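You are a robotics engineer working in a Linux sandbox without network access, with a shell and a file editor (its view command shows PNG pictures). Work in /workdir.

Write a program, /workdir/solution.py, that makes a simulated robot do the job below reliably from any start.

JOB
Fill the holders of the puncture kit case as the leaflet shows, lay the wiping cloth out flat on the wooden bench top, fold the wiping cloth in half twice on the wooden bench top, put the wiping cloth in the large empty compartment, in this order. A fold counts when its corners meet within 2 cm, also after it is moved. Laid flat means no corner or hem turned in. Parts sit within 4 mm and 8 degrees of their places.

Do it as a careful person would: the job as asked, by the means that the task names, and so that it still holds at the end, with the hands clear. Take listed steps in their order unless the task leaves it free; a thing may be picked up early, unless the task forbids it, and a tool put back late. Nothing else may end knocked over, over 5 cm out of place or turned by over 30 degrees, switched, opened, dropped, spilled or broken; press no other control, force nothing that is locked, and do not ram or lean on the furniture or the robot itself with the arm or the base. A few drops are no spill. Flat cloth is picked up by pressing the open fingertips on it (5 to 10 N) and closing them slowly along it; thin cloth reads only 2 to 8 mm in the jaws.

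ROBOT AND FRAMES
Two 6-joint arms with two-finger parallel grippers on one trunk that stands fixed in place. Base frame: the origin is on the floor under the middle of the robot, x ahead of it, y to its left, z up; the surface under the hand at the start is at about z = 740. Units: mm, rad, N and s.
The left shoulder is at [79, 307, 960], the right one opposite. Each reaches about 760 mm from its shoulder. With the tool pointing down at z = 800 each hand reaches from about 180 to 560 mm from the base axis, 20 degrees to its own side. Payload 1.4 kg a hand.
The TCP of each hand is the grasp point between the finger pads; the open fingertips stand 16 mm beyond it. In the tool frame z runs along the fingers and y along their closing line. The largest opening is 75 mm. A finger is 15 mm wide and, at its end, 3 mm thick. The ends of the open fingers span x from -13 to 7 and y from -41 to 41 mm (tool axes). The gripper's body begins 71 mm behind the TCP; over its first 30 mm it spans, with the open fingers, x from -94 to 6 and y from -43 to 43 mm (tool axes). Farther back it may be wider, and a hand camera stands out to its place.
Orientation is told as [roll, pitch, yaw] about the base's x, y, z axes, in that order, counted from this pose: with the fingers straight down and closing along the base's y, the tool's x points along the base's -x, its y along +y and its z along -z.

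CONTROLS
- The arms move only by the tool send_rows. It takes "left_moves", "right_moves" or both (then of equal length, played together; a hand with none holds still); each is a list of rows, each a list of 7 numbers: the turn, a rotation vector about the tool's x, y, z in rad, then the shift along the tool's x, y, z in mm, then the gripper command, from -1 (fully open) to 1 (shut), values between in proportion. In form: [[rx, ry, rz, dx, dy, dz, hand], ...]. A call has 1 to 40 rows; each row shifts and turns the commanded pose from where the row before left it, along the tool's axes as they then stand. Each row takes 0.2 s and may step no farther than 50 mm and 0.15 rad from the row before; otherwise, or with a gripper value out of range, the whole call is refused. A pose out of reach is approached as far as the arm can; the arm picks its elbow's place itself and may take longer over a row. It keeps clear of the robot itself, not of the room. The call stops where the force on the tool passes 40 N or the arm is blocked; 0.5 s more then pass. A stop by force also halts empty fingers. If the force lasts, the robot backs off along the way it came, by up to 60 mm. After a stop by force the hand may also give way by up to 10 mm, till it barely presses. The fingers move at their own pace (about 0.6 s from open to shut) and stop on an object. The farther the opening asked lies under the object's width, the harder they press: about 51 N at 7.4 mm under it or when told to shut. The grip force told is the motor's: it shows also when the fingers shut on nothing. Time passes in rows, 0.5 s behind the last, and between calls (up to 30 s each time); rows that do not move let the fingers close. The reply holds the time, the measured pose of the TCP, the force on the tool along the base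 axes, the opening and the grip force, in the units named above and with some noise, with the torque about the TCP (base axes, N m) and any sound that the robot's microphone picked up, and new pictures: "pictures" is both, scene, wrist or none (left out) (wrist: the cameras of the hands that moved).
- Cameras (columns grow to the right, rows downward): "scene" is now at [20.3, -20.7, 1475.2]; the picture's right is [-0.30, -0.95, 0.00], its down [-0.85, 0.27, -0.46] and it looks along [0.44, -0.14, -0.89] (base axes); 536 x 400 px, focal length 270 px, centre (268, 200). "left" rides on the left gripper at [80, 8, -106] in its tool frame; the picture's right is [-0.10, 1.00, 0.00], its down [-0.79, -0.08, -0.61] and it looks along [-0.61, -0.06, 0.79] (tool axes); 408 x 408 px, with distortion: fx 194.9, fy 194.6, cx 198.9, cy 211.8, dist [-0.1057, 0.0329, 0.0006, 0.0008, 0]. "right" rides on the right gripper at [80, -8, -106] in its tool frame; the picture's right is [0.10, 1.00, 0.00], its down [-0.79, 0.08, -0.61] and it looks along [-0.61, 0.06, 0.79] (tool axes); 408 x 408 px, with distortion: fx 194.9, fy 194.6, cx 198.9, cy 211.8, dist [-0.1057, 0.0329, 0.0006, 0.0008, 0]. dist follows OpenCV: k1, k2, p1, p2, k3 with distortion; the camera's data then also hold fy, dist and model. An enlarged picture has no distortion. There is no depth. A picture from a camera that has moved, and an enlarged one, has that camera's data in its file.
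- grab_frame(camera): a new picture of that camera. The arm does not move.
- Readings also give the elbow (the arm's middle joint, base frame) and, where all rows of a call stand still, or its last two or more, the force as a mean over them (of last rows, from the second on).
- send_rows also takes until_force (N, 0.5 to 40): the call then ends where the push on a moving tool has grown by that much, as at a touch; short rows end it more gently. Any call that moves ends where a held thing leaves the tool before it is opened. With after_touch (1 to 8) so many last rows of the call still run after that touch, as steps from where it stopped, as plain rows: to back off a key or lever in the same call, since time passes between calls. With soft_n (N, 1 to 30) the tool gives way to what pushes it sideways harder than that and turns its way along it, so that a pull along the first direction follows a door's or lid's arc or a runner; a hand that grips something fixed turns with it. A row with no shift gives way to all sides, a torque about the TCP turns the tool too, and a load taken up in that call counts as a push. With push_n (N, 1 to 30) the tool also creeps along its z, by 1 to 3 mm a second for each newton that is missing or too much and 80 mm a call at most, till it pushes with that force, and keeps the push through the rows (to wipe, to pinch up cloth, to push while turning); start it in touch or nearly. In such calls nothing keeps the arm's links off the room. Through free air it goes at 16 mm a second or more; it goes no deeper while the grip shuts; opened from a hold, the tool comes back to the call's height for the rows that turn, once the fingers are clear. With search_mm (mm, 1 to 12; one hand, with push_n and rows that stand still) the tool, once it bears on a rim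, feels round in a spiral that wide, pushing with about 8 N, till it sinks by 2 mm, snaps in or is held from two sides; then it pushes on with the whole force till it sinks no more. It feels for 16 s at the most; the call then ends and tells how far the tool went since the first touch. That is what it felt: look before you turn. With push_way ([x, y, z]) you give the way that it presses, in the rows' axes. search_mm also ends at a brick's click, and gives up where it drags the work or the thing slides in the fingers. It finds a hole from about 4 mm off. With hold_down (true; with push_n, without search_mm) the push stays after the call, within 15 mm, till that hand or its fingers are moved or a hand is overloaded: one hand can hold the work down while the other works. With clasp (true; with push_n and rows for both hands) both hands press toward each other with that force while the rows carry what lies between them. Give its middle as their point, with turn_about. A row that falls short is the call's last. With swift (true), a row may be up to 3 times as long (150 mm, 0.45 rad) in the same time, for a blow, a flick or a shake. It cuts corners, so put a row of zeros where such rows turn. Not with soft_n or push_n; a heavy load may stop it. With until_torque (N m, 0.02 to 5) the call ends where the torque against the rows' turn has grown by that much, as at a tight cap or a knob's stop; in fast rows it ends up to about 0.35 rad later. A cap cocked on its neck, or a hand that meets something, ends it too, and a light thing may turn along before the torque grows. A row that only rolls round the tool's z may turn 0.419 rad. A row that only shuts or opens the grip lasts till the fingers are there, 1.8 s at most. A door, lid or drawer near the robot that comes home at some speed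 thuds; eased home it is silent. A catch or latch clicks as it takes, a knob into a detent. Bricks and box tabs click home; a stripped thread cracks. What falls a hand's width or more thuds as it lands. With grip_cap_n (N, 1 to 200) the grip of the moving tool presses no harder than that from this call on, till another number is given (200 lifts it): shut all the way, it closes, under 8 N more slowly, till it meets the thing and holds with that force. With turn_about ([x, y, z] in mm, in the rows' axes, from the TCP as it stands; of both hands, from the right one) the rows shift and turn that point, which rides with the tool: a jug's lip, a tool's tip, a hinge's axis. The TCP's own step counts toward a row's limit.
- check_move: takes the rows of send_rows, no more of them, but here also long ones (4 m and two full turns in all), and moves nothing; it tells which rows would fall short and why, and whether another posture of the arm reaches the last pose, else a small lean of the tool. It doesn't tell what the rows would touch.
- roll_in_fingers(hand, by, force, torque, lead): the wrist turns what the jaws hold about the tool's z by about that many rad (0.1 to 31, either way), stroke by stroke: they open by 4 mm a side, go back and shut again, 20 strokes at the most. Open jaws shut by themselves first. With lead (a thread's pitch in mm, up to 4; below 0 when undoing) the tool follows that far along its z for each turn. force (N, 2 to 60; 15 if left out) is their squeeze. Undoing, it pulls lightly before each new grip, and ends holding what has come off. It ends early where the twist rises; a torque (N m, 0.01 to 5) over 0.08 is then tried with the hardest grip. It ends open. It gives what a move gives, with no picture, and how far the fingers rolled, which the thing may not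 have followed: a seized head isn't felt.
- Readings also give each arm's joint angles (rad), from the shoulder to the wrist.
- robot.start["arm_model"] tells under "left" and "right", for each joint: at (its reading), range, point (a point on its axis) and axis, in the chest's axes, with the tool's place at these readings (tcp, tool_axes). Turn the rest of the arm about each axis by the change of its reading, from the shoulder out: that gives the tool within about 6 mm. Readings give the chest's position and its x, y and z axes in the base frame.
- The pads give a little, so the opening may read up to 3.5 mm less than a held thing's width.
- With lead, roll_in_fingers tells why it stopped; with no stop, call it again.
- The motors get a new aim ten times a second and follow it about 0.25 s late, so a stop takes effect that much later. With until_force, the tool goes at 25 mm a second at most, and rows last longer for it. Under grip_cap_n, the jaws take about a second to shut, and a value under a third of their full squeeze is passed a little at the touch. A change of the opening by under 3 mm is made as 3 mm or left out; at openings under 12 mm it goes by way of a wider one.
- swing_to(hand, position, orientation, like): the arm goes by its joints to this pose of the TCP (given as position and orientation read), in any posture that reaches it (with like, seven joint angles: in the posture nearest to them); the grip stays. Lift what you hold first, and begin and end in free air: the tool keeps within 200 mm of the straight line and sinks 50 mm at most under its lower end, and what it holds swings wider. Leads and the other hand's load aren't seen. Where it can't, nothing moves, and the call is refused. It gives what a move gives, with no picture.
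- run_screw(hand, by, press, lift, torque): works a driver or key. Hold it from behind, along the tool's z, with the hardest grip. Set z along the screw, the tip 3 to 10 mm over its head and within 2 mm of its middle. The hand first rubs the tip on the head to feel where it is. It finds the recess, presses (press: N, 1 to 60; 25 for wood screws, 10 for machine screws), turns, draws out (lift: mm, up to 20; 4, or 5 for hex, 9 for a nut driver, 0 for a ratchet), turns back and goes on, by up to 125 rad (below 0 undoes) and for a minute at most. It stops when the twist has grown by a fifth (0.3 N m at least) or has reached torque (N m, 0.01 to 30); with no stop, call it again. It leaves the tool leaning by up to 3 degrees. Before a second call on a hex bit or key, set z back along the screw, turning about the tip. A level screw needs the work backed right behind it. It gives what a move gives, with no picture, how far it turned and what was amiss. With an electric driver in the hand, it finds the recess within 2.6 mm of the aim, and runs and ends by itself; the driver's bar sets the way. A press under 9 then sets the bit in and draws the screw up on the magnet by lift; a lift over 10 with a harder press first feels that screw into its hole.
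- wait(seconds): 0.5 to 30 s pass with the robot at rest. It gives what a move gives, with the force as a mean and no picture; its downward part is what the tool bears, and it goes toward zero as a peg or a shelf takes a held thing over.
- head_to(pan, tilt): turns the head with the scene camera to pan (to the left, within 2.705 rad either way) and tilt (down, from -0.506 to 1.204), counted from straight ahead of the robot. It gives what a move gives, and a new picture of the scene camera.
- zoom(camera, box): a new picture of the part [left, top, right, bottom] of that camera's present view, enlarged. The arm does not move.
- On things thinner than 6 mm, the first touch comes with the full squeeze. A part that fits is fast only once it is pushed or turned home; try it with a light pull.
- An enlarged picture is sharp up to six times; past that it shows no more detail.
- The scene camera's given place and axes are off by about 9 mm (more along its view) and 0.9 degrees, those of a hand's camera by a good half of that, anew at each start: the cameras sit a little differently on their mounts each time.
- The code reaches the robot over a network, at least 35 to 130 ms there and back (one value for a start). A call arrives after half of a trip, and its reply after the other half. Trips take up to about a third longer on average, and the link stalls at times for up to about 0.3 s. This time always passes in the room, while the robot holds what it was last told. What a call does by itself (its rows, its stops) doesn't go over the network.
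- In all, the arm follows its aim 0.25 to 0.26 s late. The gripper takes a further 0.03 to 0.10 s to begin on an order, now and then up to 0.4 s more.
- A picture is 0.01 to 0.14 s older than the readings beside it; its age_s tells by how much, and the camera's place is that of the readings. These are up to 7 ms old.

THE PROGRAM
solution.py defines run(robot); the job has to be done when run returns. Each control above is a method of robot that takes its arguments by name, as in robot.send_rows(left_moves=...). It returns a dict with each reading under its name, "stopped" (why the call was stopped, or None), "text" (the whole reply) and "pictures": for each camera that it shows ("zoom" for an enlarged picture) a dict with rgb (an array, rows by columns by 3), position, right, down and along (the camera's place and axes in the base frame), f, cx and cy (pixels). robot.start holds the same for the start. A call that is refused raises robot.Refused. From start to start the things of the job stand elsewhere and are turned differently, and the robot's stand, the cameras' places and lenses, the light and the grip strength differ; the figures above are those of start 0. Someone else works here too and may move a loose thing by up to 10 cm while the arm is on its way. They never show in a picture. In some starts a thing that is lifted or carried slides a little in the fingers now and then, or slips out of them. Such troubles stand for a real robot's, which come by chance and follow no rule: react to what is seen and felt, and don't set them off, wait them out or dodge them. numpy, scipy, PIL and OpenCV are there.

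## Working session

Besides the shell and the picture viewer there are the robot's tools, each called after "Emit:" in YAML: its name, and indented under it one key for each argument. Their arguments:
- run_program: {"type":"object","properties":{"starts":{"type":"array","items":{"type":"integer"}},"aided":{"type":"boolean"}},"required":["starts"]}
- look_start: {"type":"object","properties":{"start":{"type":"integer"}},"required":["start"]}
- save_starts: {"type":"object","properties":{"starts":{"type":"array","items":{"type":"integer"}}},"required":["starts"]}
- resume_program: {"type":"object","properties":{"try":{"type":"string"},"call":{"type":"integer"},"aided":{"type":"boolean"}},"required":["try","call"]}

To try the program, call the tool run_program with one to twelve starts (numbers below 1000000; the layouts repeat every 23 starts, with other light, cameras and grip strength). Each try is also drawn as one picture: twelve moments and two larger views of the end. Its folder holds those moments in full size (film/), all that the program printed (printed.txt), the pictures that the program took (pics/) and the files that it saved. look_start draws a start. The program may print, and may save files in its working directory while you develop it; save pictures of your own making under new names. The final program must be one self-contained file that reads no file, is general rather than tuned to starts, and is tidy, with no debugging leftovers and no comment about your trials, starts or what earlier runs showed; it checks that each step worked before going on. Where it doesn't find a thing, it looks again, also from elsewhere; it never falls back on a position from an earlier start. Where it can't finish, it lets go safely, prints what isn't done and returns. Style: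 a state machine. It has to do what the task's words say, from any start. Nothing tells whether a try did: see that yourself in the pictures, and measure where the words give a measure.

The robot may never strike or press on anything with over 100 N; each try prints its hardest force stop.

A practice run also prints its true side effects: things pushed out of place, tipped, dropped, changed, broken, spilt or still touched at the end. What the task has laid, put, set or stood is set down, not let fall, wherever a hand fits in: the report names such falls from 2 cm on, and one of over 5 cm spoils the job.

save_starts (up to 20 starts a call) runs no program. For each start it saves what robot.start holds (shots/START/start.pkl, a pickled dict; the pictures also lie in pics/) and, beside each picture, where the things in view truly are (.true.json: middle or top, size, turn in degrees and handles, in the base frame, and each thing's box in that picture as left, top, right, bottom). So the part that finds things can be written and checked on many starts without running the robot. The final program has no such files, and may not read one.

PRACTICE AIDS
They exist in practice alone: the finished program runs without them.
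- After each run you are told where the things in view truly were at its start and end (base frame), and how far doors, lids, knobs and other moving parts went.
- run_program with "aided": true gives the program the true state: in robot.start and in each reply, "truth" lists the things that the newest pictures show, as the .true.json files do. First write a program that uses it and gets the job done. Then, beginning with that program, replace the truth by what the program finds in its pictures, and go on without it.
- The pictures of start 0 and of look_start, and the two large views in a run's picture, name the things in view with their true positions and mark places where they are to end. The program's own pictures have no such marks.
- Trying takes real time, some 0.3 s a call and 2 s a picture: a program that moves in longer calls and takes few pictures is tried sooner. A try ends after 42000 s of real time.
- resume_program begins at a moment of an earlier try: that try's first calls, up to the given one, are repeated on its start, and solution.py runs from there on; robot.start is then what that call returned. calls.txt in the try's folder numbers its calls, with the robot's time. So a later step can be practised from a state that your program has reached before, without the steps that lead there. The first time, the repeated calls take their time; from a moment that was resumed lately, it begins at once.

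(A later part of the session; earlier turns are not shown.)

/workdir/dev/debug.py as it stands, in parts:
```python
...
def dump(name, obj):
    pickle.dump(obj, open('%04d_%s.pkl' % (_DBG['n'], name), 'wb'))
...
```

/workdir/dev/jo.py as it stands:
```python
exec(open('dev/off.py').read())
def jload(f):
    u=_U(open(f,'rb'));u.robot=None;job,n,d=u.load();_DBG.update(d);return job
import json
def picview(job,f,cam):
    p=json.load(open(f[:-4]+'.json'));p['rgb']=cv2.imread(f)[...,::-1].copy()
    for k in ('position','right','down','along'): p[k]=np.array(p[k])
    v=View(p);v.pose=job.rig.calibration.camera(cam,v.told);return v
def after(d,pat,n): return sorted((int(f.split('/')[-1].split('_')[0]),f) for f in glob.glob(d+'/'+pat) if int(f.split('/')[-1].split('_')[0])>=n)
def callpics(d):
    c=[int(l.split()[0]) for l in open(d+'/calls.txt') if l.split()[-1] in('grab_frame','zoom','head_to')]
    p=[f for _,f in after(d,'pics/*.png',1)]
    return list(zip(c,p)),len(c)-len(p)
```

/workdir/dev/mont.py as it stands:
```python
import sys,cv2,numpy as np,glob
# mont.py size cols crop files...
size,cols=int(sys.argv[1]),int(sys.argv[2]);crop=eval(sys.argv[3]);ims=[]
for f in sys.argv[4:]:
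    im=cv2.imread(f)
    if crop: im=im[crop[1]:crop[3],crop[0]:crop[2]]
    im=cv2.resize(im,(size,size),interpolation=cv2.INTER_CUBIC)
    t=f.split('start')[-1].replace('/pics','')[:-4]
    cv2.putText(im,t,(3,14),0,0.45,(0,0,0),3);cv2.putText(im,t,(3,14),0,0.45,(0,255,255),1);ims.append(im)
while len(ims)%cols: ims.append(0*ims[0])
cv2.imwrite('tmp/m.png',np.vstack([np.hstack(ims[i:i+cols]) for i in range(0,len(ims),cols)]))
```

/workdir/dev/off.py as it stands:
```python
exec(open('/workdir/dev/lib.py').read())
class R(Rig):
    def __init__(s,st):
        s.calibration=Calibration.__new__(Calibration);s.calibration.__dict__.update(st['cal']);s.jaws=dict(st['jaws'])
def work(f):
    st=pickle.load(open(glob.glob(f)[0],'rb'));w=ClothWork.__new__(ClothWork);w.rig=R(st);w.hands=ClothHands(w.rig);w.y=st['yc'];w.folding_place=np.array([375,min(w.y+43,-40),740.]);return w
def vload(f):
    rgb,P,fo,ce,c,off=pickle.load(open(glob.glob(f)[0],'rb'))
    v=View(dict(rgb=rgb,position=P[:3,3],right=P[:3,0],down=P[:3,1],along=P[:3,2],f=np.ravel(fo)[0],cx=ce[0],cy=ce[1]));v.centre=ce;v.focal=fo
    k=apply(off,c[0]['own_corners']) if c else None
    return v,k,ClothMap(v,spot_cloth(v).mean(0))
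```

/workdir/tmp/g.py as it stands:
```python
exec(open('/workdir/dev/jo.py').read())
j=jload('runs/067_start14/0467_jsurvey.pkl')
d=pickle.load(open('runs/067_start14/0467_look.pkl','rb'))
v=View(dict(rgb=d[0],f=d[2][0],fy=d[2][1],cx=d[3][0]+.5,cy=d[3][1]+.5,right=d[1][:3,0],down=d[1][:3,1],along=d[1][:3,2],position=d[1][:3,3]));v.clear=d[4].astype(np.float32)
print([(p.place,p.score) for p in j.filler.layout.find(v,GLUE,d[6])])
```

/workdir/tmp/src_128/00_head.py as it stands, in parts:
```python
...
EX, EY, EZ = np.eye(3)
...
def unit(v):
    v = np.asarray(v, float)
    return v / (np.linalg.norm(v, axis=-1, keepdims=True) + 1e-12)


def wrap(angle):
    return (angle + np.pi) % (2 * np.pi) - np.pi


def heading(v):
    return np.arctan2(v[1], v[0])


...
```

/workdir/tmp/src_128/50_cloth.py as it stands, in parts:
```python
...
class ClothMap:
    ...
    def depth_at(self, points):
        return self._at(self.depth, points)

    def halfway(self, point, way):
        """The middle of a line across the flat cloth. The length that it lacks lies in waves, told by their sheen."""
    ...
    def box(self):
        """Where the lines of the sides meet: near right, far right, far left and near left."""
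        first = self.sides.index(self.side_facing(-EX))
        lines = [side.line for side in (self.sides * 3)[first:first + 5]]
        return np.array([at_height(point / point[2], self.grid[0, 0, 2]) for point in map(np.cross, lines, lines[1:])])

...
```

Emit:
run_program:
  starts: [173,170,179,163,181,182,183,175,162,164,172,167]
  aided: true

```text
start 173: the program ran to its end; ended at 976 s after 653 calls; force stops 0; side effects: none; picture: runs/136_start173/film.png
truly, at the start (base frame, mm): puncture kit case middle [449.0, -153.0, 751.0], turned -73.0 degrees; tyre lever middle [380.0, 193.0, 755.0], turned -90.0 degrees; tyre lever middle [380.0, 103.0, 755.0], turned -90.0 degrees; gas cartridge middle [380.0, 147.0, 760.0], turned -90.0 degrees; gas cartridge middle [380.0, 57.0, 760.0], turned -90.0 degrees; patch tin middle [250.0, 64.0, 760.0], turned -90.0 degrees; spoke key middle [250.0, 134.0, 757.0], turned -90.0 degrees; glue bottle middle [257.0, 246.0, 753.0], turned 180.0 degrees; wiping cloth middle [610.0, 206.0, 755.0], its own corners [[632.0, 230.0, 741.0], [674.0, 159.0, 741.0], [527.0, 148.0, 743.0], [554.0, 328.0, 741.0]], 30% lying open; large empty compartment top [541.0, -125.0, 744.0], turned -73.0 degrees; torch middle [439.0, 694.0, 970.0], turned 1.0 degrees; puncture parts board middle [320.0, 125.0, 746.0], turned -90.0 degrees
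truly, at the end (base frame, mm): puncture kit case middle [454.0, -160.0, 751.0], turned -74.0 degrees; tyre lever middle [372.0, -111.0, 750.0], turned -74.0 degrees; tyre lever middle [385.0, -156.0, 750.0], turned -74.0 degrees; gas cartridge middle [395.0, -201.0, 755.0], turned -75.0 degrees; gas cartridge middle [408.0, -244.0, 755.0], turned -75.0 degrees; patch tin middle [286.0, -144.0, 755.0], turned -130.0 degrees; spoke key middle [303.0, -212.0, 752.0], turned -147.0 degrees; glue bottle middle [319.0, -268.0, 770.0], turned 10.0 degrees; wiping cloth middle [557.0, -136.0, 748.0], its own corners [[594.0, -52.0, 748.0], [594.0, -56.0, 756.0], [599.0, -54.0, 759.0], [594.0, -53.0, 745.0]], 26% lying open; wooden bench top top [590.0, -300.0, 740.0], turned -90.0 degrees; large empty compartment top [546.0, -134.0, 744.0], turned -74.0 degrees; puncture parts board middle [320.0, 125.0, 746.0], turned -90.0 degrees

start 170: the program ran to its end; ended at 965 s after 614 calls; force stops 0; side effects: none; picture: runs/136_start170/film.png
truly, at the start (base frame, mm): puncture kit case middle [404.0, -262.0, 751.0], turned -75.0 degrees; tyre lever middle [338.0, 110.0, 755.0], turned -113.0 degrees; tyre lever middle [380.0, 3.0, 755.0], turned -90.0 degrees; gas cartridge middle [520.0, 53.0, 751.0], turned -37.0 degrees; gas cartridge middle [355.0, -43.0, 760.0], turned 90.0 degrees; patch tin middle [266.0, -28.0, 760.0], turned -91.0 degrees; spoke key middle [451.0, -41.0, 755.0], turned -16.0 degrees; glue bottle middle [238.0, 167.0, 753.0], turned 0.0 degrees; wiping cloth middle [643.0, 116.0, 757.0], its own corners [[665.0, 154.0, 741.0], [726.0, 106.0, 741.0], [583.0, 24.0, 742.0], [556.0, 221.0, 741.0]], 31% lying open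; wooden bench top top [590.0, -400.0, 740.0], turned -90.0 degrees; large empty compartment top [497.0, -237.0, 744.0], turned -75.0 degrees; torch middle [439.0, 594.0, 970.0], turned 1.0 degrees; puncture parts board middle [320.0, 25.0, 746.0], turned -90.0 degrees
truly, at the end (base frame, mm): puncture kit case middle [401.0, -273.0, 751.0], turned -75.0 degrees; tyre lever middle [332.0, -267.0, 750.0], turned -75.0 degrees; tyre lever middle [320.0, -222.0, 750.0], turned -75.0 degrees; gas cartridge middle [344.0, -312.0, 755.0], turned -75.0 degrees; gas cartridge middle [356.0, -357.0, 755.0], turned 105.0 degrees; patch tin middle [232.0, -256.0, 755.0], turned -99.0 degrees; spoke key middle [251.0, -323.0, 752.0], turned -105.0 degrees; glue bottle middle [266.0, -379.0, 770.0], turned 68.0 degrees; wiping cloth middle [511.0, -257.0, 748.0], its own corners [[565.0, -183.0, 747.0], [566.0, -181.0, 748.0], [569.0, -184.0, 750.0], [565.0, -186.0, 745.0]], 26% lying open; wooden bench top top [590.0, -400.0, 740.0], turned -90.0 degrees; large empty compartment top [494.0, -248.0, 744.0], turned -75.0 degrees

start 179: the program ran to its end; ended at 1244 s after 829 calls; force stops 0; side effects: none; picture: runs/136_start179/film.png
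truly, at the start (base frame, mm): puncture kit case middle [446.0, -235.0, 751.0], turned 96.0 degrees; tyre lever middle [417.0, 121.0, 751.0], turned -80.0 degrees; tyre lever middle [401.0, -4.0, 755.0], turned -90.0 degrees; gas cartridge middle [401.0, 40.0, 760.0], turned -90.0 degrees; gas cartridge middle [416.0, -50.0, 760.0], turned -89.0 degrees; patch tin middle [280.0, -66.0, 760.0], turned 153.0 degrees; spoke key middle [314.0, 18.0, 757.0], turned -87.0 degrees; glue bottle middle [291.0, 154.0, 753.0], turned 1.0 degrees; wiping cloth middle [609.0, 126.0, 755.0], its own corners [[681.0, 136.0, 741.0], [662.0, 65.0, 741.0], [499.0, 109.0, 743.0], [626.0, 236.0, 727.0]], 30% lying open; wooden bench top top [590.0, -400.0, 740.0], turned -90.0 degrees; large empty compartment top [350.0, -246.0, 744.0], turned 96.0 degrees; torch middle [439.0, 594.0, 970.0], turned 1.0 degrees; puncture parts board middle [341.0, 18.0, 746.0], turned -90.0 degrees
truly, at the end (base frame, mm): puncture kit case middle [444.0, -242.0, 751.0], turned 97.0 degrees; tyre lever middle [511.0, -258.0, 750.0], turned 97.0 degrees; tyre lever middle [517.0, -303.0, 750.0], turned 97.0 degrees; gas cartridge middle [506.0, -211.0, 755.0], turned 96.0 degrees; gas cartridge middle [502.0, -166.0, 755.0], turned 97.0 degrees; patch tin middle [608.0, -284.0, 755.0], turned 88.0 degrees; spoke key middle [600.0, -214.0, 752.0], turned -128.0 degrees; glue bottle middle [593.0, -155.0, 770.0], turned 180.0 degrees; wiping cloth middle [358.0, -255.0, 748.0], its own corners [[417.0, -183.0, 747.0], [416.0, -185.0, 754.0], [418.0, -187.0, 754.0], [416.0, -184.0, 745.0]], 26% lying open; wooden bench top top [590.0, -400.0, 740.0], turned -90.0 degrees; large empty compartment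 top [349.0, -253.0, 744.0], turned 97.0 degrees

start 163: the program ran to its end; ended at 891 s after 587 calls; force stops 0; side effects: none; picture: runs/136_start163/film.png
truly, at the start (base frame, mm): puncture kit case middle [339.0, -52.0, 751.0], turned -91.0 degrees; tyre lever middle [395.0, 105.0, 755.0], turned -90.0 degrees; tyre lever middle [330.0, 153.0, 755.0], turned -90.0 degrees; gas cartridge middle [330.0, 197.0, 760.0], turned -90.0 degrees; gas cartridge middle [284.0, 100.0, 760.0], turned -61.0 degrees; patch tin middle [349.0, 258.0, 760.0], turned -45.0 degrees; spoke key middle [248.0, 238.0, 757.0], turned 10.0 degrees; glue bottle middle [182.0, 129.0, 775.0], turned -170.0 degrees; wiping cloth middle [555.0, 296.0, 757.0], its own corners [[578.0, 324.0, 744.0], [626.0, 273.0, 741.0], [494.0, 244.0, 741.0], [462.0, 387.0, 739.0]], 27% lying open; wooden bench top top [540.0, -250.0, 740.0], turned -90.0 degrees; large empty compartment top [435.0, -54.0, 744.0], turned -91.0 degrees; puncture parts board middle [270.0, 175.0, 746.0], turned -90.0 degrees
truly, at the end (base frame, mm): puncture kit case middle [349.0, -56.0, 751.0], turned -90.0 degrees; tyre lever middle [285.0, -33.0, 750.0], turned -90.0 degrees; tyre lever middle [284.0, 14.0, 750.0], turned -90.0 degrees; gas cartridge middle [284.0, -80.0, 755.0], turned -90.0 degrees; gas cartridge middle [282.0, -124.0, 755.0], turned -90.0 degrees; patch tin middle [191.0, 6.0, 755.0], turned -96.0 degrees; spoke key middle [192.0, -64.0, 752.0], turned -44.0 degrees; glue bottle middle [191.0, -124.0, 770.0], turned -178.0 degrees; wiping cloth middle [439.0, -52.0, 749.0], its own corners [[480.0, 23.0, 747.0], [493.0, 22.0, 754.0], [498.0, 20.0, 756.0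], [492.0, 18.0, 745.0]], 27% lying open; wooden bench top top [540.0, -250.0, 740.0], turned -90.0 degrees; large empty compartment top [445.0, -57.0, 744.0], turned -90.0 degrees; puncture parts board middle [270.0, 175.0, 746.0], turned -90.0 degrees

start 181: the program ran to its end; ended at 991 s after 648 calls; force stops 0; side effects: none; picture: runs/136_start181/film.png
truly, at the start (base frame, mm): puncture kit case middle [338.0, -192.0, 751.0], turned -77.0 degrees; tyre lever middle [321.0, 177.0, 754.0], turned 158.0 degrees; tyre lever middle [251.0, 43.0, 755.0], turned -3.0 degrees; gas cartridge middle [320.0, 98.0, 760.0], turned -88.0 degrees; gas cartridge middle [358.0, 24.0, 760.0], turned 68.0 degrees; patch tin middle [193.0, 10.0, 760.0], turned -88.0 degrees; spoke key middle [245.0, 138.0, 757.0], turned -81.0 degrees; glue bottle middle [196.0, 158.0, 775.0], turned 34.0 degrees; wiping cloth middle [505.0, 158.0, 756.0], its own corners [[556.0, 178.0, 741.0], [587.0, 119.0, 741.0], [395.0, 121.0, 742.0], [466.0, 283.0, 741.0]], 30% lying open; wooden bench top top [540.0, -350.0, 740.0], turned -90.0 degrees; large empty compartment top [431.0, -170.0, 744.0], turned -77.0 degrees; puncture parts board middle [260.0, 74.0, 746.0], turned -88.0 degrees
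truly, at the end (base frame, mm): puncture kit case middle [342.0, -197.0, 751.0], turned -76.0 degrees; tyre lever middle [261.0, -145.0, 750.0], turned -76.0 degrees; tyre lever middle [272.0, -191.0, 750.0], turned -76.0 degrees; gas cartridge middle [282.0, -234.0, 755.0], turned -75.0 degrees; gas cartridge middle [295.0, -279.0, 755.0], turned 104.0 degrees; patch tin middle [175.0, -176.0, 755.0], turned -39.0 degrees; spoke key middle [191.0, -243.0, 752.0], turned -97.0 degrees; glue bottle middle [205.0, -301.0, 770.0], turned 26.0 degrees; wiping cloth middle [450.0, -178.0, 748.0], its own corners [[496.0, -99.0, 746.0], [499.0, -99.0, 750.0], [502.0, -100.0, 751.0], [498.0, -102.0, 745.0]], 26% lying open; wooden bench top top [540.0, -350.0, 740.0], turned -90.0 degrees; large empty compartment top [436.0, -174.0, 744.0], turned -76.0 degrees

start 182: the program ran to its end; ended at 953 s after 659 calls; force stops 0; side effects: none; picture: runs/136_start182/film.png
truly, at the start (base frame, mm): puncture kit case middle [356.0, -215.0, 751.0], turned -87.0 degrees; tyre lever middle [309.0, 179.0, 754.0], turned 17.0 degrees; tyre lever middle [309.0, 54.0, 755.0], turned -95.0 degrees; gas cartridge middle [313.0, 97.0, 760.0], turned -95.0 degrees; gas cartridge middle [338.0, 3.0, 760.0], turned -101.0 degrees; patch tin middle [177.0, 26.0, 760.0], turned -95.0 degrees; spoke key middle [198.0, 103.0, 757.0], turned 41.0 degrees; glue bottle middle [225.0, 152.0, 775.0], turned -173.0 degrees; wiping cloth middle [576.0, 206.0, 759.0], its own corners [[622.0, 229.0, 741.0], [639.0, 157.0, 741.0], [488.0, 156.0, 744.0], [541.0, 276.0, 692.0]], 26% lying open; wooden bench top top [540.0, -350.0, 740.0], turned -90.0 degrees; large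 empty compartment top [452.0, -210.0, 744.0], turned -87.0 degrees; puncture parts board middle [251.0, 80.0, 746.0], turned -95.0 degrees
truly, at the end (base frame, mm): puncture kit case middle [360.0, -217.0, 751.0], turned -86.0 degrees; tyre lever middle [294.0, -199.0, 750.0], turned -86.0 degrees; tyre lever middle [290.0, -151.0, 750.0], turned -86.0 degrees; gas cartridge middle [298.0, -245.0, 755.0], turned -86.0 degrees; gas cartridge middle [299.0, -290.0, 755.0], turned -86.0 degrees; patch tin middle [198.0, -166.0, 755.0], turned -55.0 degrees; spoke key middle [204.0, -237.0, 752.0], turned 64.0 degrees; glue bottle middle [208.0, -295.0, 770.0], turned 178.0 degrees; wiping cloth middle [466.0, -225.0, 748.0], its own corners [[529.0, -157.0, 747.0], [527.0, -163.0, 757.0], [534.0, -162.0, 761.0], [529.0, -160.0, 745.0]], 25% lying open; wooden bench top top [540.0, -350.0, 740.0], turned -90.0 degrees; large empty compartment top [456.0, -211.0, 744.0], turned -86.0 degrees

start 183: the program ran to its end; ended at 601 s after 426 calls; force stops 0; side effects: none; picture: runs/136_start183/film.png
truly, at the start (base frame, mm): puncture kit case middle [432.0, 53.0, 751.0], turned -95.0 degrees; tyre lever middle [376.0, 385.0, 755.0], turned -91.0 degrees; tyre lever middle [374.0, 295.0, 755.0], turned -91.0 degrees; gas cartridge middle [375.0, 338.0, 760.0], turned -91.0 degrees; gas cartridge middle [373.0, 248.0, 760.0], turned -91.0 degrees; patch tin middle [268.0, 251.0, 760.0], turned -46.0 degrees; spoke key middle [236.0, 325.0, 757.0], turned -61.0 degrees; glue bottle middle [286.0, 395.0, 775.0], turned -111.0 degrees; wiping cloth middle [595.0, 408.0, 756.0], its own corners [[633.0, 449.0, 741.0], [672.0,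 394.0, 741.0], [527.0, 317.0, 741.0], [534.0, 515.0, 741.0]], 30% lying open; wooden bench top top [590.0, -100.0, 740.0], turned -90.0 degrees; large empty compartment top [528.0, 44.0, 744.0], turned -95.0 degrees; puncture parts board middle [314.0, 318.0, 746.0], turned -91.0 degrees
truly, at the end (base frame, mm): puncture kit case middle [432.0, 53.0, 751.0], turned -95.0 degrees; tyre lever middle [370.0, 82.0, 750.0], turned -95.0 degrees; tyre lever middle [374.0, 128.0, 750.0], turned -95.0 degrees; gas cartridge middle [359.0, -10.0, 755.0], turned -96.0 degrees; gas cartridge middle [365.0, 35.0, 755.0], turned -95.0 degrees; patch tin middle [282.0, 128.0, 755.0], turned -75.0 degrees; spoke key middle [275.0, 58.0, 752.0], turned -116.0 degrees; glue bottle middle [270.0, -1.0, 770.0], turned -179.0 degrees; wiping cloth middle [595.0, 408.0, 756.0], its own corners [[633.0, 449.0, 741.0], [672.0, 394.0, 741.0], [527.0, 317.0, 741.0], [534.0, 515.0, 741.0]], 30% lying open; wooden bench top top [590.0, -100.0, 740.0], turned -90.0 degrees; large empty compartment top [528.0, 44.0, 744.0], turned -95.0 degrees; puncture parts board middle [315.0, 318.0, 746.0], turned -91.0 degrees

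start 175: the program ran to its end; ended at 2561 s after 1688 calls; force stops 0; side effects: none; picture: runs/136_start175/film.png
truly, at the start (base frame, mm): puncture kit case middle [474.0, -106.0, 751.0], turned -79.0 degrees; tyre lever middle [464.0, 243.0, 755.0], turned -94.0 degrees; tyre lever middle [458.0, 154.0, 755.0], turned -94.0 degrees; gas cartridge middle [427.0, 200.0, 760.0], turned 79.0 degrees; gas cartridge middle [455.0, 108.0, 760.0], turned -94.0 degrees; patch tin middle [362.0, 126.0, 760.0], turned 83.0 degrees; spoke key middle [330.0, 193.0, 757.0], turned -94.0 degrees; glue bottle middle [318.0, 270.0, 775.0], turned 12.0 degrees; wiping cloth middle [653.0, 198.0, 759.0], its own corners [[687.0, 237.0, 744.0], [715.0, 177.0, 741.0], [569.0, 144.0, 741.0], [565.0, 292.0, 741.0]], 27% lying open; wooden bench top top [640.0, -250.0, 740.0], turned -90.0 degrees; large empty compartment top [568.0, -87.0, 744.0], turned -79.0 degrees; torch middle [489.0, 744.0, 970.0], turned 1.0 degrees; puncture parts board middle [399.0, 179.0, 746.0], turned -94.0 degrees
truly, at the end (base frame, mm): puncture kit case middle [401.0, -507.0, 751.0], turned -81.0 degrees; tyre lever middle [326.0, -449.0, 750.0], turned -81.0 degrees; tyre lever middle [331.0, -494.0, 750.0], turned -81.0 degrees; gas cartridge middle [341.0, -540.0, 755.0], turned -81.0 degrees; gas cartridge middle [346.0, -587.0, 755.0], turned -82.0 degrees; patch tin middle [236.0, -472.0, 755.0], turned 26.0 degrees; spoke key middle [247.0, -540.0, 752.0], turned 144.0 degrees; glue bottle middle [256.0, -599.0, 770.0], turned -24.0 degrees; wiping cloth middle [331.0, -119.0, 745.0], its own corners [[301.0, 38.0, 741.0], [285.0, -171.0, 741.0], [376.0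, -228.0, 741.0], [439.0, -42.0, 754.0]], 65% lying open; wooden bench top top [640.0, -250.0, 740.0], turned -90.0 degrees; large empty compartment top [496.0, -492.0, 744.0], turned -81.0 degrees; puncture parts board middle [399.0, 179.0, 746.0], turned -94.0 degrees

start 162: the program ran to its end; ended at 1018 s after 650 calls; force stops 0; side effects: none; picture: runs/136_start162/film.png
truly, at the start (base frame, mm): puncture kit case middle [389.0, -122.0, 751.0], turned 118.0 degrees; tyre lever middle [337.0, 268.0, 755.0], turned -74.0 degrees; tyre lever middle [330.0, 153.0, 755.0], turned -90.0 degrees; gas cartridge middle [330.0, 197.0, 760.0], turned -90.0 degrees; gas cartridge middle [330.0, 107.0, 760.0], turned -90.0 degrees; patch tin middle [200.0, 114.0, 760.0], turned -90.0 degrees; spoke key middle [200.0, 184.0, 757.0], turned -90.0 degrees; glue bottle middle [225.0, 242.0, 775.0], turned -52.0 degrees; wiping cloth middle [610.0, 237.0, 761.0], its own corners [[646.0, 266.0, 741.0], [678.0, 196.0, 741.0], [530.0, 184.0, 741.0], [574.0, 355.0, 741.0]], 32% lying open; wooden bench top top [540.0, -250.0, 740.0], turned -90.0 degrees; large empty compartment top [304.0, -167.0, 744.0], turned 118.0 degrees; puncture parts board middle [270.0, 175.0, 746.0], turned -90.0 degrees
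truly, at the end (base frame, mm): puncture kit case middle [379.0, -127.0, 751.0], turned 120.0 degrees; tyre lever middle [446.0, -114.0, 750.0], turned 120.0 degrees; tyre lever middle [469.0, -153.0, 750.0], turned 120.0 degrees; gas cartridge middle [423.0, -74.0, 755.0], turned 119.0 degrees; gas cartridge middle [400.0, -34.0, 755.0], turned 119.0 degrees; patch tin middle [546.0, -101.0, 755.0], turned -177.0 degrees; spoke key middle [511.0, -39.0, 752.0], turned -158.0 degrees; glue bottle middle [482.0, 12.0, 770.0], turned 169.0 degrees; wiping cloth middle [294.0, -165.0, 748.0], its own corners [[311.0, -79.0, 746.0], [307.0, -77.0, 757.0], [316.0, -77.0, 760.0], [312.0, -79.0, 745.0]], 27% lying open; wooden bench top top [540.0, -250.0, 740.0], turned -90.0 degrees; large empty compartment top [297.0, -175.0, 744.0], turned 120.0 degrees; puncture parts board middle [270.0, 175.0, 746.0], turned -90.0 degrees

start 164: the program ran to its end; ended at 646 s after 458 calls; force stops 0; side effects: none; picture: runs/136_start164/film.png
truly, at the start (base frame, mm): puncture kit case middle [405.0, 43.0, 751.0], turned -99.0 degrees; tyre lever middle [410.0, 389.0, 755.0], turned -95.0 degrees; tyre lever middle [403.0, 299.0, 755.0], turned -95.0 degrees; gas cartridge middle [254.0, 332.0, 760.0], turned -10.0 degrees; gas cartridge middle [399.0, 253.0, 760.0], turned -95.0 degrees; patch tin middle [306.0, 260.0, 760.0], turned -108.0 degrees; spoke key middle [314.0, 348.0, 757.0], turned -84.0 degrees; glue bottle middle [325.0, 407.0, 775.0], turned 8.0 degrees; wiping cloth middle [566.0, 362.0, 757.0], its own corners [[594.0, 386.0, 741.0], [639.0, 339.0, 741.0], [472.0, 297.0, 741.0], [508.0, 484.0, 741.0]], 31% lying open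; wooden bench top top [590.0, -100.0, 740.0], turned -90.0 degrees; large empty compartment top [500.0, 28.0, 744.0], turned -99.0 degrees; puncture parts board middle [345.0, 326.0, 746.0], turned -95.0 degrees
truly, at the end (base frame, mm): puncture kit case middle [406.0, 43.0, 751.0], turned -99.0 degrees; tyre lever middle [345.0, 76.0, 750.0], turned -99.0 degrees; tyre lever middle [351.0, 121.0, 750.0], turned -99.0 degrees; gas cartridge middle [329.0, -15.0, 755.0], turned -99.0 degrees; gas cartridge middle [338.0, 29.0, 755.0], turned -99.0 degrees; patch tin middle [260.0, 127.0, 755.0], turned -140.0 degrees; spoke key middle [248.0, 58.0, 752.0], turned -141.0 degrees; glue bottle middle [239.0, 0.0, 770.0], turned -63.0 degrees; wiping cloth middle [566.0, 362.0, 757.0], its own corners [[594.0, 386.0, 741.0], [639.0, 339.0, 741.0], [472.0, 297.0, 741.0], [508.0, 484.0, 741.0]], 31% lying open; wooden bench top top [590.0, -100.0, 740.0], turned -90.0 degrees; large empty compartment top [500.0, 28.0, 744.0], turned -99.0 degrees; puncture parts board middle [345.0, 326.0, 746.0], turned -95.0 degrees

start 172: the program ran to its end; ended at 921 s after 611 calls; force stops 0; side effects: none; picture: runs/136_start172/film.png
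truly, at the start (base frame, mm): puncture kit case middle [453.0, -28.0, 751.0], turned -99.0 degrees; tyre lever middle [367.0, 325.0, 754.0], turned -34.0 degrees; tyre lever middle [385.0, 202.0, 755.0], turned -93.0 degrees; gas cartridge middle [387.0, 245.0, 760.0], turned -93.0 degrees; gas cartridge middle [383.0, 155.0, 760.0], turned -93.0 degrees; patch tin middle [268.0, 177.0, 760.0], turned 42.0 degrees; spoke key middle [289.0, 240.0, 757.0], turned 93.0 degrees; glue bottle middle [291.0, 293.0, 775.0], turned -9.0 degrees; wiping cloth middle [601.0, 311.0, 757.0], its own corners [[632.0, 347.0, 745.0], [666.0, 295.0, 741.0], [518.0, 282.0, 741.0], [532.0, 416.0, 741.0]], 28% lying open; wooden bench top top [590.0, -200.0, 740.0], turned -90.0 degrees; large empty compartment top [547.0, -44.0, 744.0], turned -99.0 degrees; puncture parts board middle [326.0, 226.0, 746.0], turned -93.0 degrees
truly, at the end (base frame, mm): puncture kit case middle [453.0, -36.0, 751.0], turned -99.0 degrees; tyre lever middle [391.0, -5.0, 750.0], turned -99.0 degrees; tyre lever middle [398.0, 41.0, 750.0], turned -99.0 degrees; gas cartridge middle [378.0, -94.0, 755.0], turned -99.0 degrees; gas cartridge middle [384.0, -49.0, 755.0], turned -99.0 degrees; patch tin middle [306.0, 47.0, 755.0], turned 37.0 degrees; spoke key middle [295.0, -22.0, 752.0], turned 52.0 degrees; glue bottle middle [286.0, -80.0, 770.0], turned -68.0 degrees; wiping cloth middle [547.0, -54.0, 749.0], its own corners [[607.0, 12.0, 748.0], [616.0, 2.0, 754.0], [621.0, -3.0, 757.0], [617.0, 2.0, 745.0]], 26% lying open; wooden bench top top [590.0, -200.0, 740.0], turned -90.0 degrees; large empty compartment top [548.0, -51.0, 744.0], turned -99.0 degrees; puncture parts board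 middle [326.0, 226.0, 746.0], turned -93.0 degrees

start 167: the program ran to its end; ended at 876 s after 602 calls; force stops 0; side effects: none; picture: runs/136_start167/film.png
truly, at the start (base frame, mm): puncture kit case middle [453.0, -196.0, 751.0], turned -105.0 degrees; tyre lever middle [475.0, 170.0, 754.0], turned -110.0 degrees; tyre lever middle [439.0, 48.0, 755.0], turned -89.0 degrees; gas cartridge middle [438.0, 92.0, 760.0], turned -89.0 degrees; gas cartridge middle [484.0, -6.0, 760.0], turned -105.0 degrees; patch tin middle [310.0, 6.0, 760.0], turned -89.0 degrees; spoke key middle [308.0, 76.0, 757.0], turned -89.0 degrees; glue bottle middle [342.0, 152.0, 775.0], turned -35.0 degrees; wiping cloth middle [689.0, 132.0, 756.0], its own corners [[745.0, 161.0, 741.0], [758.0, 89.0, 741.0], [627.0, 53.0, 743.0], [675.0, 258.0, 741.0]], 32% lying open; wooden bench top top [640.0, -350.0, 740.0], turned -90.0 degrees; large empty compartment top [546.0, -220.0, 744.0], turned -105.0 degrees; torch middle [489.0, 644.0, 970.0], turned 1.0 degrees; puncture parts board middle [378.0, 69.0, 746.0], turned -89.0 degrees
truly, at the end (base frame, mm): puncture kit case middle [459.0, -208.0, 751.0], turned -105.0 degrees; tyre lever middle [414.0, -123.0, 750.0], turned -105.0 degrees; tyre lever middle [400.0, -168.0, 750.0], turned -104.0 degrees; gas cartridge middle [377.0, -258.0, 755.0], turned -105.0 degrees; gas cartridge middle [389.0, -214.0, 755.0], turned -105.0 degrees; patch tin middle [321.0, -108.0, 755.0], turned -120.0 degrees; spoke key middle [303.0, -176.0, 752.0], turned -128.0 degrees; glue bottle middle [289.0, -234.0, 770.0], turned 159.0 degrees; wiping cloth middle [562.0, -239.0, 748.0], its own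 corners [[641.0, -191.0, 747.0], [640.0, -192.0, 754.0], [644.0, -197.0, 754.0], [639.0, -193.0, 745.0]], 26% lying open; wooden bench top top [640.0, -350.0, 740.0], turned -90.0 degrees; large empty compartment top [552.0, -232.0, 744.0], turned -105.0 degrees
```

```bash
cd /workdir; for d in runs/136_*; do echo ${d: -3} felt $(grep -h "CHECK felt" $d/printed.txt | awk '{print $5}') glue $(grep -c "GRASP glue" $d/printed.txt) key $(grep -c "GRASP spoke" $d/printed.txt) $(grep -h "SETB\|CRASH\|Not done\|packed" $d/printed.txt | sed 's/^[^]]*] SETBACK//' | tr '\n' ';' | cut -c1-250); done; python3 dev/g.py runs/136_*; cat dev/g.py
```

```text
162 felt -1.09 -1.5 -1.2 glue 1 key 1 the patch tin is not where it was seen;The kit is packed.;
163 felt -0.08 -0.29 -1.1 glue 1 key 1 The kit is packed.;
164 felt -1.24 0.88 glue 1 key 1 a move was stopped: right hand out of reach, approached as far as the arm can: row 1 (row 1: the arm would meet the other arm; short by 32.0 mm and 0.017 rad); a move was stopped: right hand out of reach, approached as far as the arm can: row 1 (row
167 felt 0.52 -0.24 -1.26 glue 1 key 1 The kit is packed.;
170 felt -0.39 0.68 -0.4 glue 2 key 1 The kit is packed.;
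172 felt -0.9 -1.11 -1.81 glue 1 key 1 The kit is packed.;
173 felt 0.9 0.09 -1.39 glue 2 key 1 the tyre lever does not sit in its holder;The kit is packed.;
175 felt 0.42 0.39 glue 1 key 2 a move was stopped: stopped in row 6 (left hand): the held thing left the tool; the commanded pose is now the measured one; the cloth is not where it was seen;Not done: laying the cloth flat; the first fold; the second fold; stowing the cloth; slidi
179 felt -1.28 -1.23 -1.8 glue 2 key 3 a move was stopped: stopped in row 2 (right hand): the held thing left the tool; the commanded pose is now the measured one;The kit is packed.;
181 felt 0.93 -0.34 -0.61 glue 1 key 1 a move was stopped: stopped in row 1 (right hand): the held thing left the tool; the commanded pose is now the measured one; a move was stopped: stopped in row 7 (right hand): the held thing left the tool; the commanded pose is now the measured one;
182 felt 0.23 0.89 -1.28 glue 1 key 1 the tyre lever does not sit in its holder;The kit is packed.;
183 felt 0.02 -1.58 glue 1 key 1 a move was stopped: right hand out of reach, approached as far as the arm can: row 1 (row 1: the arm would meet the other arm; short by 28.0 mm and 0.017 rad); a move was stopped: right hand out of reach, approached as far as the arm can: row 1 (row
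162 L1 17:-2 8 11|6 5 14 > 15:-3 4 12|4 0 15 > 16:-3 4 12|5 -1 15 w5.2
163 L2 21:7 2 9|13 1 12 > 19:7 -1 9|11 -3 11 > 20:7 0 9|12 -3 11 w4.4
167 L6 14:1 5 8|7 2 10 > 11:0 0 9|4 -3 10 w4.6
170 L9  9:1 5 3|6 1 4 >  7:2 5 3|4 2 5 >  7:2 4 3|4 1 5 w5.2
172 L11 20:6 0 8|13 -2 11 > 20:2 -4 10|7 -6 13 > 22:4 -5 9|9 -10 12 w4.9
173 L12 17:1 -1 10|8 1 14 > 15:-2 -3 11|4 -3 14 w5.9
179 L18 11:1 -1 9|6 -4 9 > 11:-1 -1 9|3 -3 10 w3.1
181 L20 10:4 1 4|7 3 5 >  7:3 1 4|5 0 6 >  7:3 0 4|4 -1 6 w4.2
182 L21 18:-5 -4 12|9 -1 15 > 17:-2 -5 12|5 -2 16 w4.5
# corner offsets of the top layers (1, 2) against the bottom ones, in the packet's frame: at each look from the stow on
exec(open('dev/off.py').read())
import re
def rel(f):
    rgb,P,fo,ce,c,off=pickle.load(open(f,'rb'))
    if not c: return None
    k=np.array(c[0]['own_corners'],float);m=np.array(c[0]['centre'],float)
    return k,m
for d in sorted(sys.argv[1:],key=lambda d:int(d.split('start')[1])%23):
    st=sorted(glob.glob(d+'/*_jstow.pkl'))
    if not st: continue
    n=int(st[0].split('/')[-1][:4]);s=int(d.split('start')[1])
    fs=[f for f in sorted(glob.glob(d+'/*_v.pkl')) if int(f.split('/')[-1][:4])>=n]
    out=[];last=None
    for k,m in [r for r in map(rel,fs) if r is not None]:
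        b=(k[0]+k[3])/2;yaw=heading(b-m)-np.pi/4;q=(k-at_height(b,k[:,2].min()))@rot(EZ*yaw)
        if last is None or np.abs(q-last).max()>1.2: out.append('%2d:'%np.linalg.norm(k[:,None]-k,axis=-1).max().round()+'|'.join('%d %d %d'%tuple(p) for p in np.round(q[1:3])))
        last=q
    w=re.findall(r'pinch right \S+ \S+ (\S+)',open(d+'/printed.txt').read())
    print('%d L%d'%(s,s%23),' > '.join(out[:5]),'w'+w[-1])
```

```bash
cd /workdir; cat dev/k.py | cut -c1-220; python3 dev/k.py runs/136_start175 | cut -c1-2500; sed -n 48,60p src/87_clothwork.py; sed -n 76,131p src/80_job.py
```

```text
# compact cloth log
import sys,re
for d in sys.argv[1:]:
    out=[];last=None
    for l in open(d+'/printed.txt'):
        m=re.match(r'\[(\d+) \d+s\] (.*)',l.strip())
        if l.startswith(('CRASH','Not done','The kit')): out.append(l.strip()[:300])
        if not m: continue
        n,t=m.groups()
        if t.startswith('SETBACK'): out.append(n+' !'+t[8:70])
        elif t.startswith('STATE') and t[6:] in('fold_once','fold_twice','stow','reopen'): out.append('\n  @'+n+t[5:])
        elif t.startswith('stroke'): out.append('S'+t[7]+'/'.join(t.split()[2:4]))
        elif t.startswith('pinch') and not 1.6<float(t.split()[-1])<3: out.append('w'+t.split()[-1])
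        elif t.startswith('CLOTH'):
            t=t[6:];m=re.match(r'(\d+) u (\S+)',t)
            if m:
                if (m[1],m[2])!=last: out.append('[%s %sk u%s]'%(n,m[1],m[2]) if int(m[1])>60 else '[%s %sk]'%(n,m[1]))
                last=m[1],m[2]
            elif t.startswith('lay '): out.append('L')
            elif t.startswith(('hang','laid','gripped','smooth','stretch')): pass
            else: out.append(t)
    print(d.split('start')[1]+':',' '.join(out))
175: 342 !a move was stopped: stopped in row 6 (left hand): the held thi [477 21k] Sl5/9 [491 39k] Sr9/9 [506 42k] Sr6/6 [519 59k] Sb2/2 [539 73k u1.4] Sb2/2 [560 74k u1.4] Sr2/2 [575 74k u1.3] 
  @575 fold_once [578 74k u1.2] [609 38k] pairs 33 12 0|-7 13 -3 sides 140 279 137 278 
  @609 fold_twice pairs 33 12 0|-7 13 -3 held 0 23 down gap 37 0 -7 4|-15 9 14|19 -8 10|-5 6 1 [627 21k] gap 38 0 -6 4|-16 7 15|20 -7 11|-5 6 1 sides 146 132 162 148 
  @627 reopen Sr6/6 [667 24k] w3.0 [689 30k] Sr6/6 [703 30k] L w3.3 [722 31k] L [742 21k] Sr6/6 [756 22k] w3.0 [776 24k] Sr6/6 [790 25k] L [809 32k] L w7.4 [839 28k] L w3.0 w3.7 [869 28k] L w3.7 [898 39k] Sb2/2 [919 38k] Sb2/2 [939 38k] L w3.0 [969 31k] L w8.9 w3.3 [999 29k] L w4.8 [1029 27k] Sr6/6 [1043 29k] w3.7 [1063 26k] Sr6/6 [1078 27k] L w3.0 [1107 25k] L w3.0 [1126 24k] Sr6/6 [1141 28k] L w4.1 [1160 25k] L L [1179 20k] Sr6/6 [1193 21k] w3.0 [1213 24k] Sr6/6 [1227 29k] L [1246 26k] Sr6/6 [1260 41k] Sb2/2 [1279 44k] Sb2/2 [1299 45k] L [1328 50k] Sb2/2 [1348 56k] 1353 !the cloth is not where it was seen [1358 56k] L L [1376 34k] w3.3 [1396 29k] Sr6/6 [1410 33k] w4.1 [1429 35k] w3.0 [1449 32k] w3.3 [1468 35k] Sr6/6 [1483 36k] [1501 40k] L [1521 30k] Sr6/6 [1535 32k] [1554 29k] Sr6/6 [1569 33k] L [1598 40k] Sb2/2 [1618 48k] Sb2/2 [1638 47k] L w3.0 [1667 48k] Sb2/2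 [1687 0k] Not done: laying the cloth flat; the first fold; the second fold; stowing the cloth; sliding the case back to its place.
            return True
        opened = cloth.area / CLOTH_SIDE ** 2
        hems = sorted((hem for hem in cloth.hems() if hem.flaws < 4.5),
                      key=lambda h: h.flaws + (0.15 + 0.4 * self.sense) * h.outward[0] + 1.5 * h.outward[1] ** 4)[:3]
        trace("hems", [(round(h.flaws, 1), round(h.outward[0], 1)) for h in hems])
        if not (self._drag(cloth) or opened < 0.9 and self._fetch(cloth) or opened > 0.5 and self._stretch(cloth)
                or opened > 0.75 and self._smooth(cloth)
                or (opened > 0.7 or self.lays < 3 * self.pulls + 3)
                and any(self._lay(cloth, hem, opened < 0.7) for hem in hems)):
            self._pull(cloth)
        return False

    def _fetch(self, cloth):
                point = holders - rot(EZ * yaw) @ EX * back - rot(EZ * toward) @ EX * 300 * retreat
                T = tool_pose([max(point[0], 270), point[1], z], yaw, tilt + 0.5 * retreat, toward)
                if self.rig.margin(hand, T) > 0.08:
                    yield T
                    break

    def slide_case(self, goal):
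        """Push the case over the bench by a side wall, until it is about at a pose."""
        rig, hand = self.rig, "right"
        for _ in range(4):
            case = self.calibration.case()
            step = step_between(case, goal)
            trace("slide step", step)
            if np.linalg.norm(step[3:]) < 20 and abs(step[2]) < 0.2:
                return
            grip = self._wall_grip(hand, case, goal)
            rig.jaws[hand] = 18.0
            rig.travel(hand, shifted(grip, EZ * 45), 850.0, rest=1)
            seen = self.resight_case(hand, rig.look(hand))
            if seen is None:
                self.refind_case(hand)
                continue
            grip = seen @ inverse(case) @ grip
            rig.go({hand: [grip]}, 70)
            rig.set_jaws(hand, 0.0, grip_cap_n=200)
            start, end = rig.at(hand), goal @ inverse(case) @ grip
            rig.move({hand: [end]}, 80, loaded=True)
            trailing = end[:3, 3] - rig.at(hand)[:3, 3]
            rig.move({hand: [shifted(end, np.clip(trailing, -45, 45) * [1, 1, 0])]}, 80, loaded=True)
            trace("slid", rig.width(hand), rig.force(hand))
            self.calibration.move_case(rig.at(hand) @ inverse(start) @ case)
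            rig.work_jaws(18.0, {hand: rig.at(hand)})
            self.refind_case(hand)
        raise Setback("the case did not slide into place")

    def _wall_grip(self, hand, case, goal):
        """A grip beside the holders, as upright as may be and in line with the case's middle and its way."""
        yaw, way = heading(case[:3, 0] * np.sign(case[0, 0])), unit(step_between(case, goal)[3:])
        options = [(tilt + abs(np.cross([x + 10, y, 0], way)[2]) / 150, tilt, [x, y, 23])
                   for tilt, x, y in product(np.arange(0.0, 0.72, 0.06), (-22, -44, SLOT_X), (-98, 98))]
        for _, tilt, place in sorted(options):
            grip = tool_pose(apply(case, place), yaw, tilt)
            if min(self.rig.margin(hand, T, 15) for T in (shifted(grip, EZ * 45), goal @ inverse(case) @ grip)) > 0.12:
                return grip
        raise Setback("the case is out of reach")

    def view_from_above(self, hand, x):
        """A hand's view of the case, from over a place on its long axis."""
        self.rig.travel(hand, next(self._viewpoints(hand, x)), 850.0, rest=1)
        return self.rig.look(hand)

    def refind_case(self, hand):
        """Measure the case's pose from above with a hand, or else search for it."""
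        if self.resight_case(hand, self.view_from_above(hand, 0), 0.06) is None:
            self.rig.park(*HANDS)
            self.check_case()
```

```bash
cd /workdir && grep -v "~" runs/136_start175/printed.txt | awk -F'[][ ]' '$2>=560 && $2<=612' | cut -c1-200; python3 - <<'E'
exec(open('dev/jo.py').read())
cp,dd=callpics('runs/136_start175');print(dd,[(c,p.split('/')[-1]) for c,p in cp if 515<=c<=630 and 'scene' not in p])
E
```

```text
[560 822s] CLOTH 74 u 1.4 0.98 top 19 522 29 2|587 -223 1|332 -292 19|261 -42 1
[560 822s] hems [(1.0, -1.0), (0.8, 1.0), (0.3, -0.3)]
[560 822s] CLOTH stretch [0, -2, 5, -1, 2]
[560 822s] CLOTH smooth [-10.01  36.38   0.  ]
[563 827s] shift_in [-1.58  1.03  0.37 -0.33] 0.4
[568 832s] stroke right 2 2
[571 834s] STATE spread
[575 839s] CLOTH 74 u 1.3 0.99 top 20 515 54 2|580 -203 1|324 -268 20|249 -19 1
[575 839s] STATE fold_once
[578 840s] CLOTH 74 u 1.2 0.99 top 20 515 54 2|580 -203 1|324 -268 20|249 -19 1
[584 850s] shift_in [ 0.95  2.14 -0.13 -2.32] 0.44
[585 850s] shift_in [-0.86  0.98  0.33 -0.39] 0.69
[594 866s] pinch left -1.29 0.16 1.9
[594 866s] pinch right -1.29 0.0 2.6
[599 871s] CLOTH hang pairs -5 4 -35|-13 10 2
[599 871s] HELD [('left', 1.9, [10, 22, -120]), ('right', 2.6, [8, -7, -100])]
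[601 875s] CLOTH laid pairs 33 12 0|-7 13 -3
[605 879s] STATE inspect
[609 884s] CLOTH 38 u 11.0 0.52 top 14 
[609 884s] CLOTH pairs 33 12 0|-7 13 -3
[609 884s] CLOTH sides 140 279 137 278
[609 884s] STATE fold_twice
[612 885s] CLOTH 38 u 11.0 0.52 top 14 
[612 885s] CLOTH pairs 33 12 0|-7 13 -3
[612 885s] CLOTH held 0 23
0 [(519, '560_zoom.png'), (523, '564_left.png'), (524, '565_right.png'), (529, '570_zoom.png'), (530, '571_zoom.png'), (532, '573_zoom.png'), (533, '574_zoom.png'), (539, '580_zoom.png'), (544, '585_left.png'), (545, '586_right.png'), (550, '591_zoom.png'), (551, '592_zoom.png'), (553, '594_zoom.png'), (554, '595_zoom.png'), (560, '601_zoom.png'), (563, '604_right.png'), (568, '609_zoom.png'), (570, '611_zoom.png'), (575, '616_zoom.png'), (578, '619_zoom.png'), (584, '625_left.png'), (585, '626_right.png'), (591, '632_zoom.png'), (592, '633_zoom.png'), (597, '638_right.png'), (598, '639_zoom.png'), (599, '640_zoom.png'), (601, '642_right.png'), (604, '645_zoom.png'), (609, '650_zoom.png'), (612, '653_zoom.png'), (615, '656_right.png'), (616, '657_right.png'), (618, '659_right.png'), (619, '660_zoom.png'), (622, '663_zoom.png'), (627, '668_zoom.png'), (630, '671_zoom.png')]
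```

```bash
cd /workdir && a=runs/136_start175/pics; python3 dev/mont.py 400 4 None $a/619_zoom.png $a/625_left.png $a/638_right.png $a/639_zoom.png $a/640_zoom.png $a/642_right.png $a/650_zoom.png $a/668_zoom.png
```

```text
(no output)
```

View /workdir/tmp/m.png

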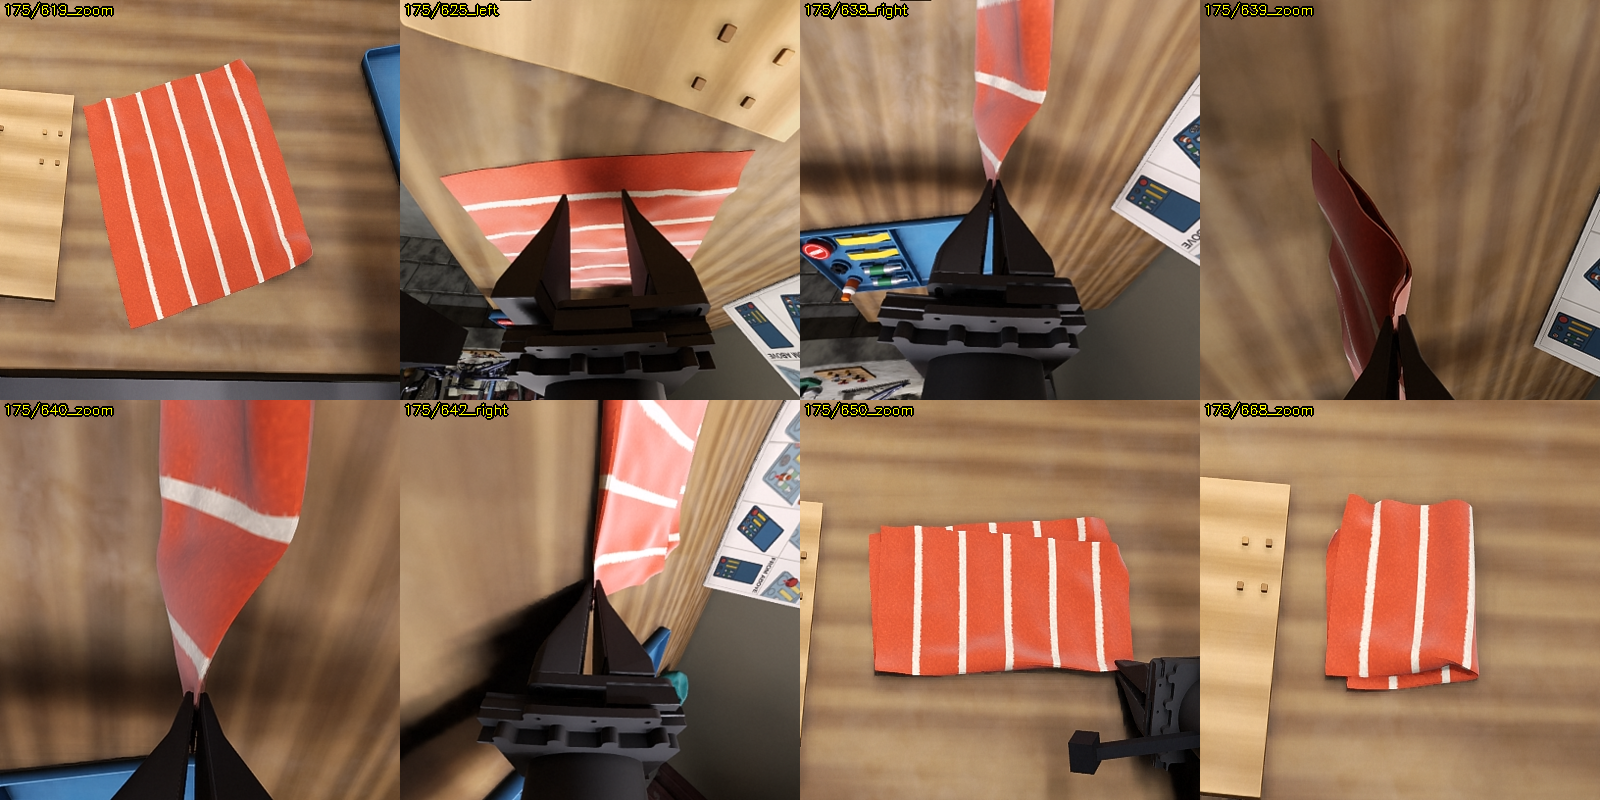

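```bash
cd /workdir && grep -n "def trace_hang" -A10 dev/debug.py | cut -c1-220; grep -n "def _pairs\|'pairs" -A2 dev/debug.py | cut -c1-250; cat > dev/h0.py <<'E'
exec(open('dev/off.py').read())
import re
trace=lambda *a,**k:0
def one(f):
    d=f.rsplit('/',1)[0];n=int(f.split('/')[-1][:4])
    vs=[g for g in sorted(glob.glob(d+'/*_v.pkl')) if n<int(g.split('/')[-1][:4])<n+8]
    if not vs: return
    L=[(int(m[1]),m[2]) for m in re.finditer(r'^\[(\d+) \d+s\] (.*)',open(d+'/printed.txt').read(),re.M) if n<int(m[1])<n+50]
    def get(p):
        t=next((t for _,t in L if t.startswith(p)),None)
        return None if t is None else np.array(re.findall(r'-?\d+',t[len(p):]),float)[:6].reshape(2,3)
    try: hang,laid=get('CLOTH hang pairs'),get('CLOTH pairs')
    except Exception: return
    if laid is None: return
    try: v,k,m=vload(vs[0])
    except Exception: return
    right,left=m.box.reshape(2,2,3).mean(1);along=unit(left-right);facing=np.cross(EZ,along)
    P=np.linspace(right+along*15,left-along*15,13);rows=[]
    for p in P:
        s=np.arange(-180,180,.5);ins=s[m.depth_at(p+np.outer(s,facing))>0]
        rows.append([ins.min(),ins.max(),(m.halfway(p,facing)-p)@facing])
    pts,g=m.grain;mid=np.abs((pts-P[6])@facing)<60
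    ga=[np.angle(g[mid&(np.abs((pts-q)@along)<50)].sum()*np.exp(-4j*heading(facing)))/4 for q in P[[2,6,10]]]
    sides=[wrap(heading(b-a)-heading(facing)) for a,b in (m.box[[0,1]],m.box[[3,2]])]
    return dict(name=d[5:],v=vs[0],rows=np.array(rows),ga=ga,sides=sides,hang=hang,laid=laid,k=(k-P[6])@np.c_[facing,along,EZ],w=np.linalg.norm(P[0]-P[-1]))
from multiprocessing import Pool
F=[f for f in sorted(glob.glob('runs/*/*_jfold_once.pkl')) if int(f[5:8])>=91]
D=[r for r in Pool(2).map(one,F) if r];pickle.dump(D,open('tmp/h.pkl','wb'));print(len(F),len(D))
E
OMP_NUM_THREADS=1 python3 dev/h0.py
```

```text
52:def trace_hang(rig):
53-    if _tc() is None: return
54-    rig.robot.grab_frame(camera='right')
55-    if V.get('pics'):
56-        for h in HANDS:
57-            if rig.jaws[h]==0: snap('hand',rig.zoom(h,[100,40,300,240]).rgb)
58-    if V.get('hangpic') and not V.get('fold'):
59-        k=_tc();snap('hang',rig.zoom_on(k[np.argsort(k[:,2])[:2]]+[0,0,30],60).rgb)
60-    if V.get('fold'): trace('CLOTH hang',gaps(_tc()))
61-    trace('HELD',[(h,rig.width(h),true_near(apply(rig.at(h),TIPS)).tolist()) for h in HANDS if rig.jaws[h]==0])
62-def trace_fit(tag,v,kind,T):
105:    o=np.argsort(k[:,1]);return 'pairs '+'|'.join('%d %d %d'%tuple(np.round(np.diff(p,axis=0)[0])) for p in (k[np.sort(o[:2])],k[np.sort(o[2:])]))
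106-def trace_wide(rig,h):
107-    if V.get('pics'): snap('hand',rig.look(h).rgb)
169 166
```

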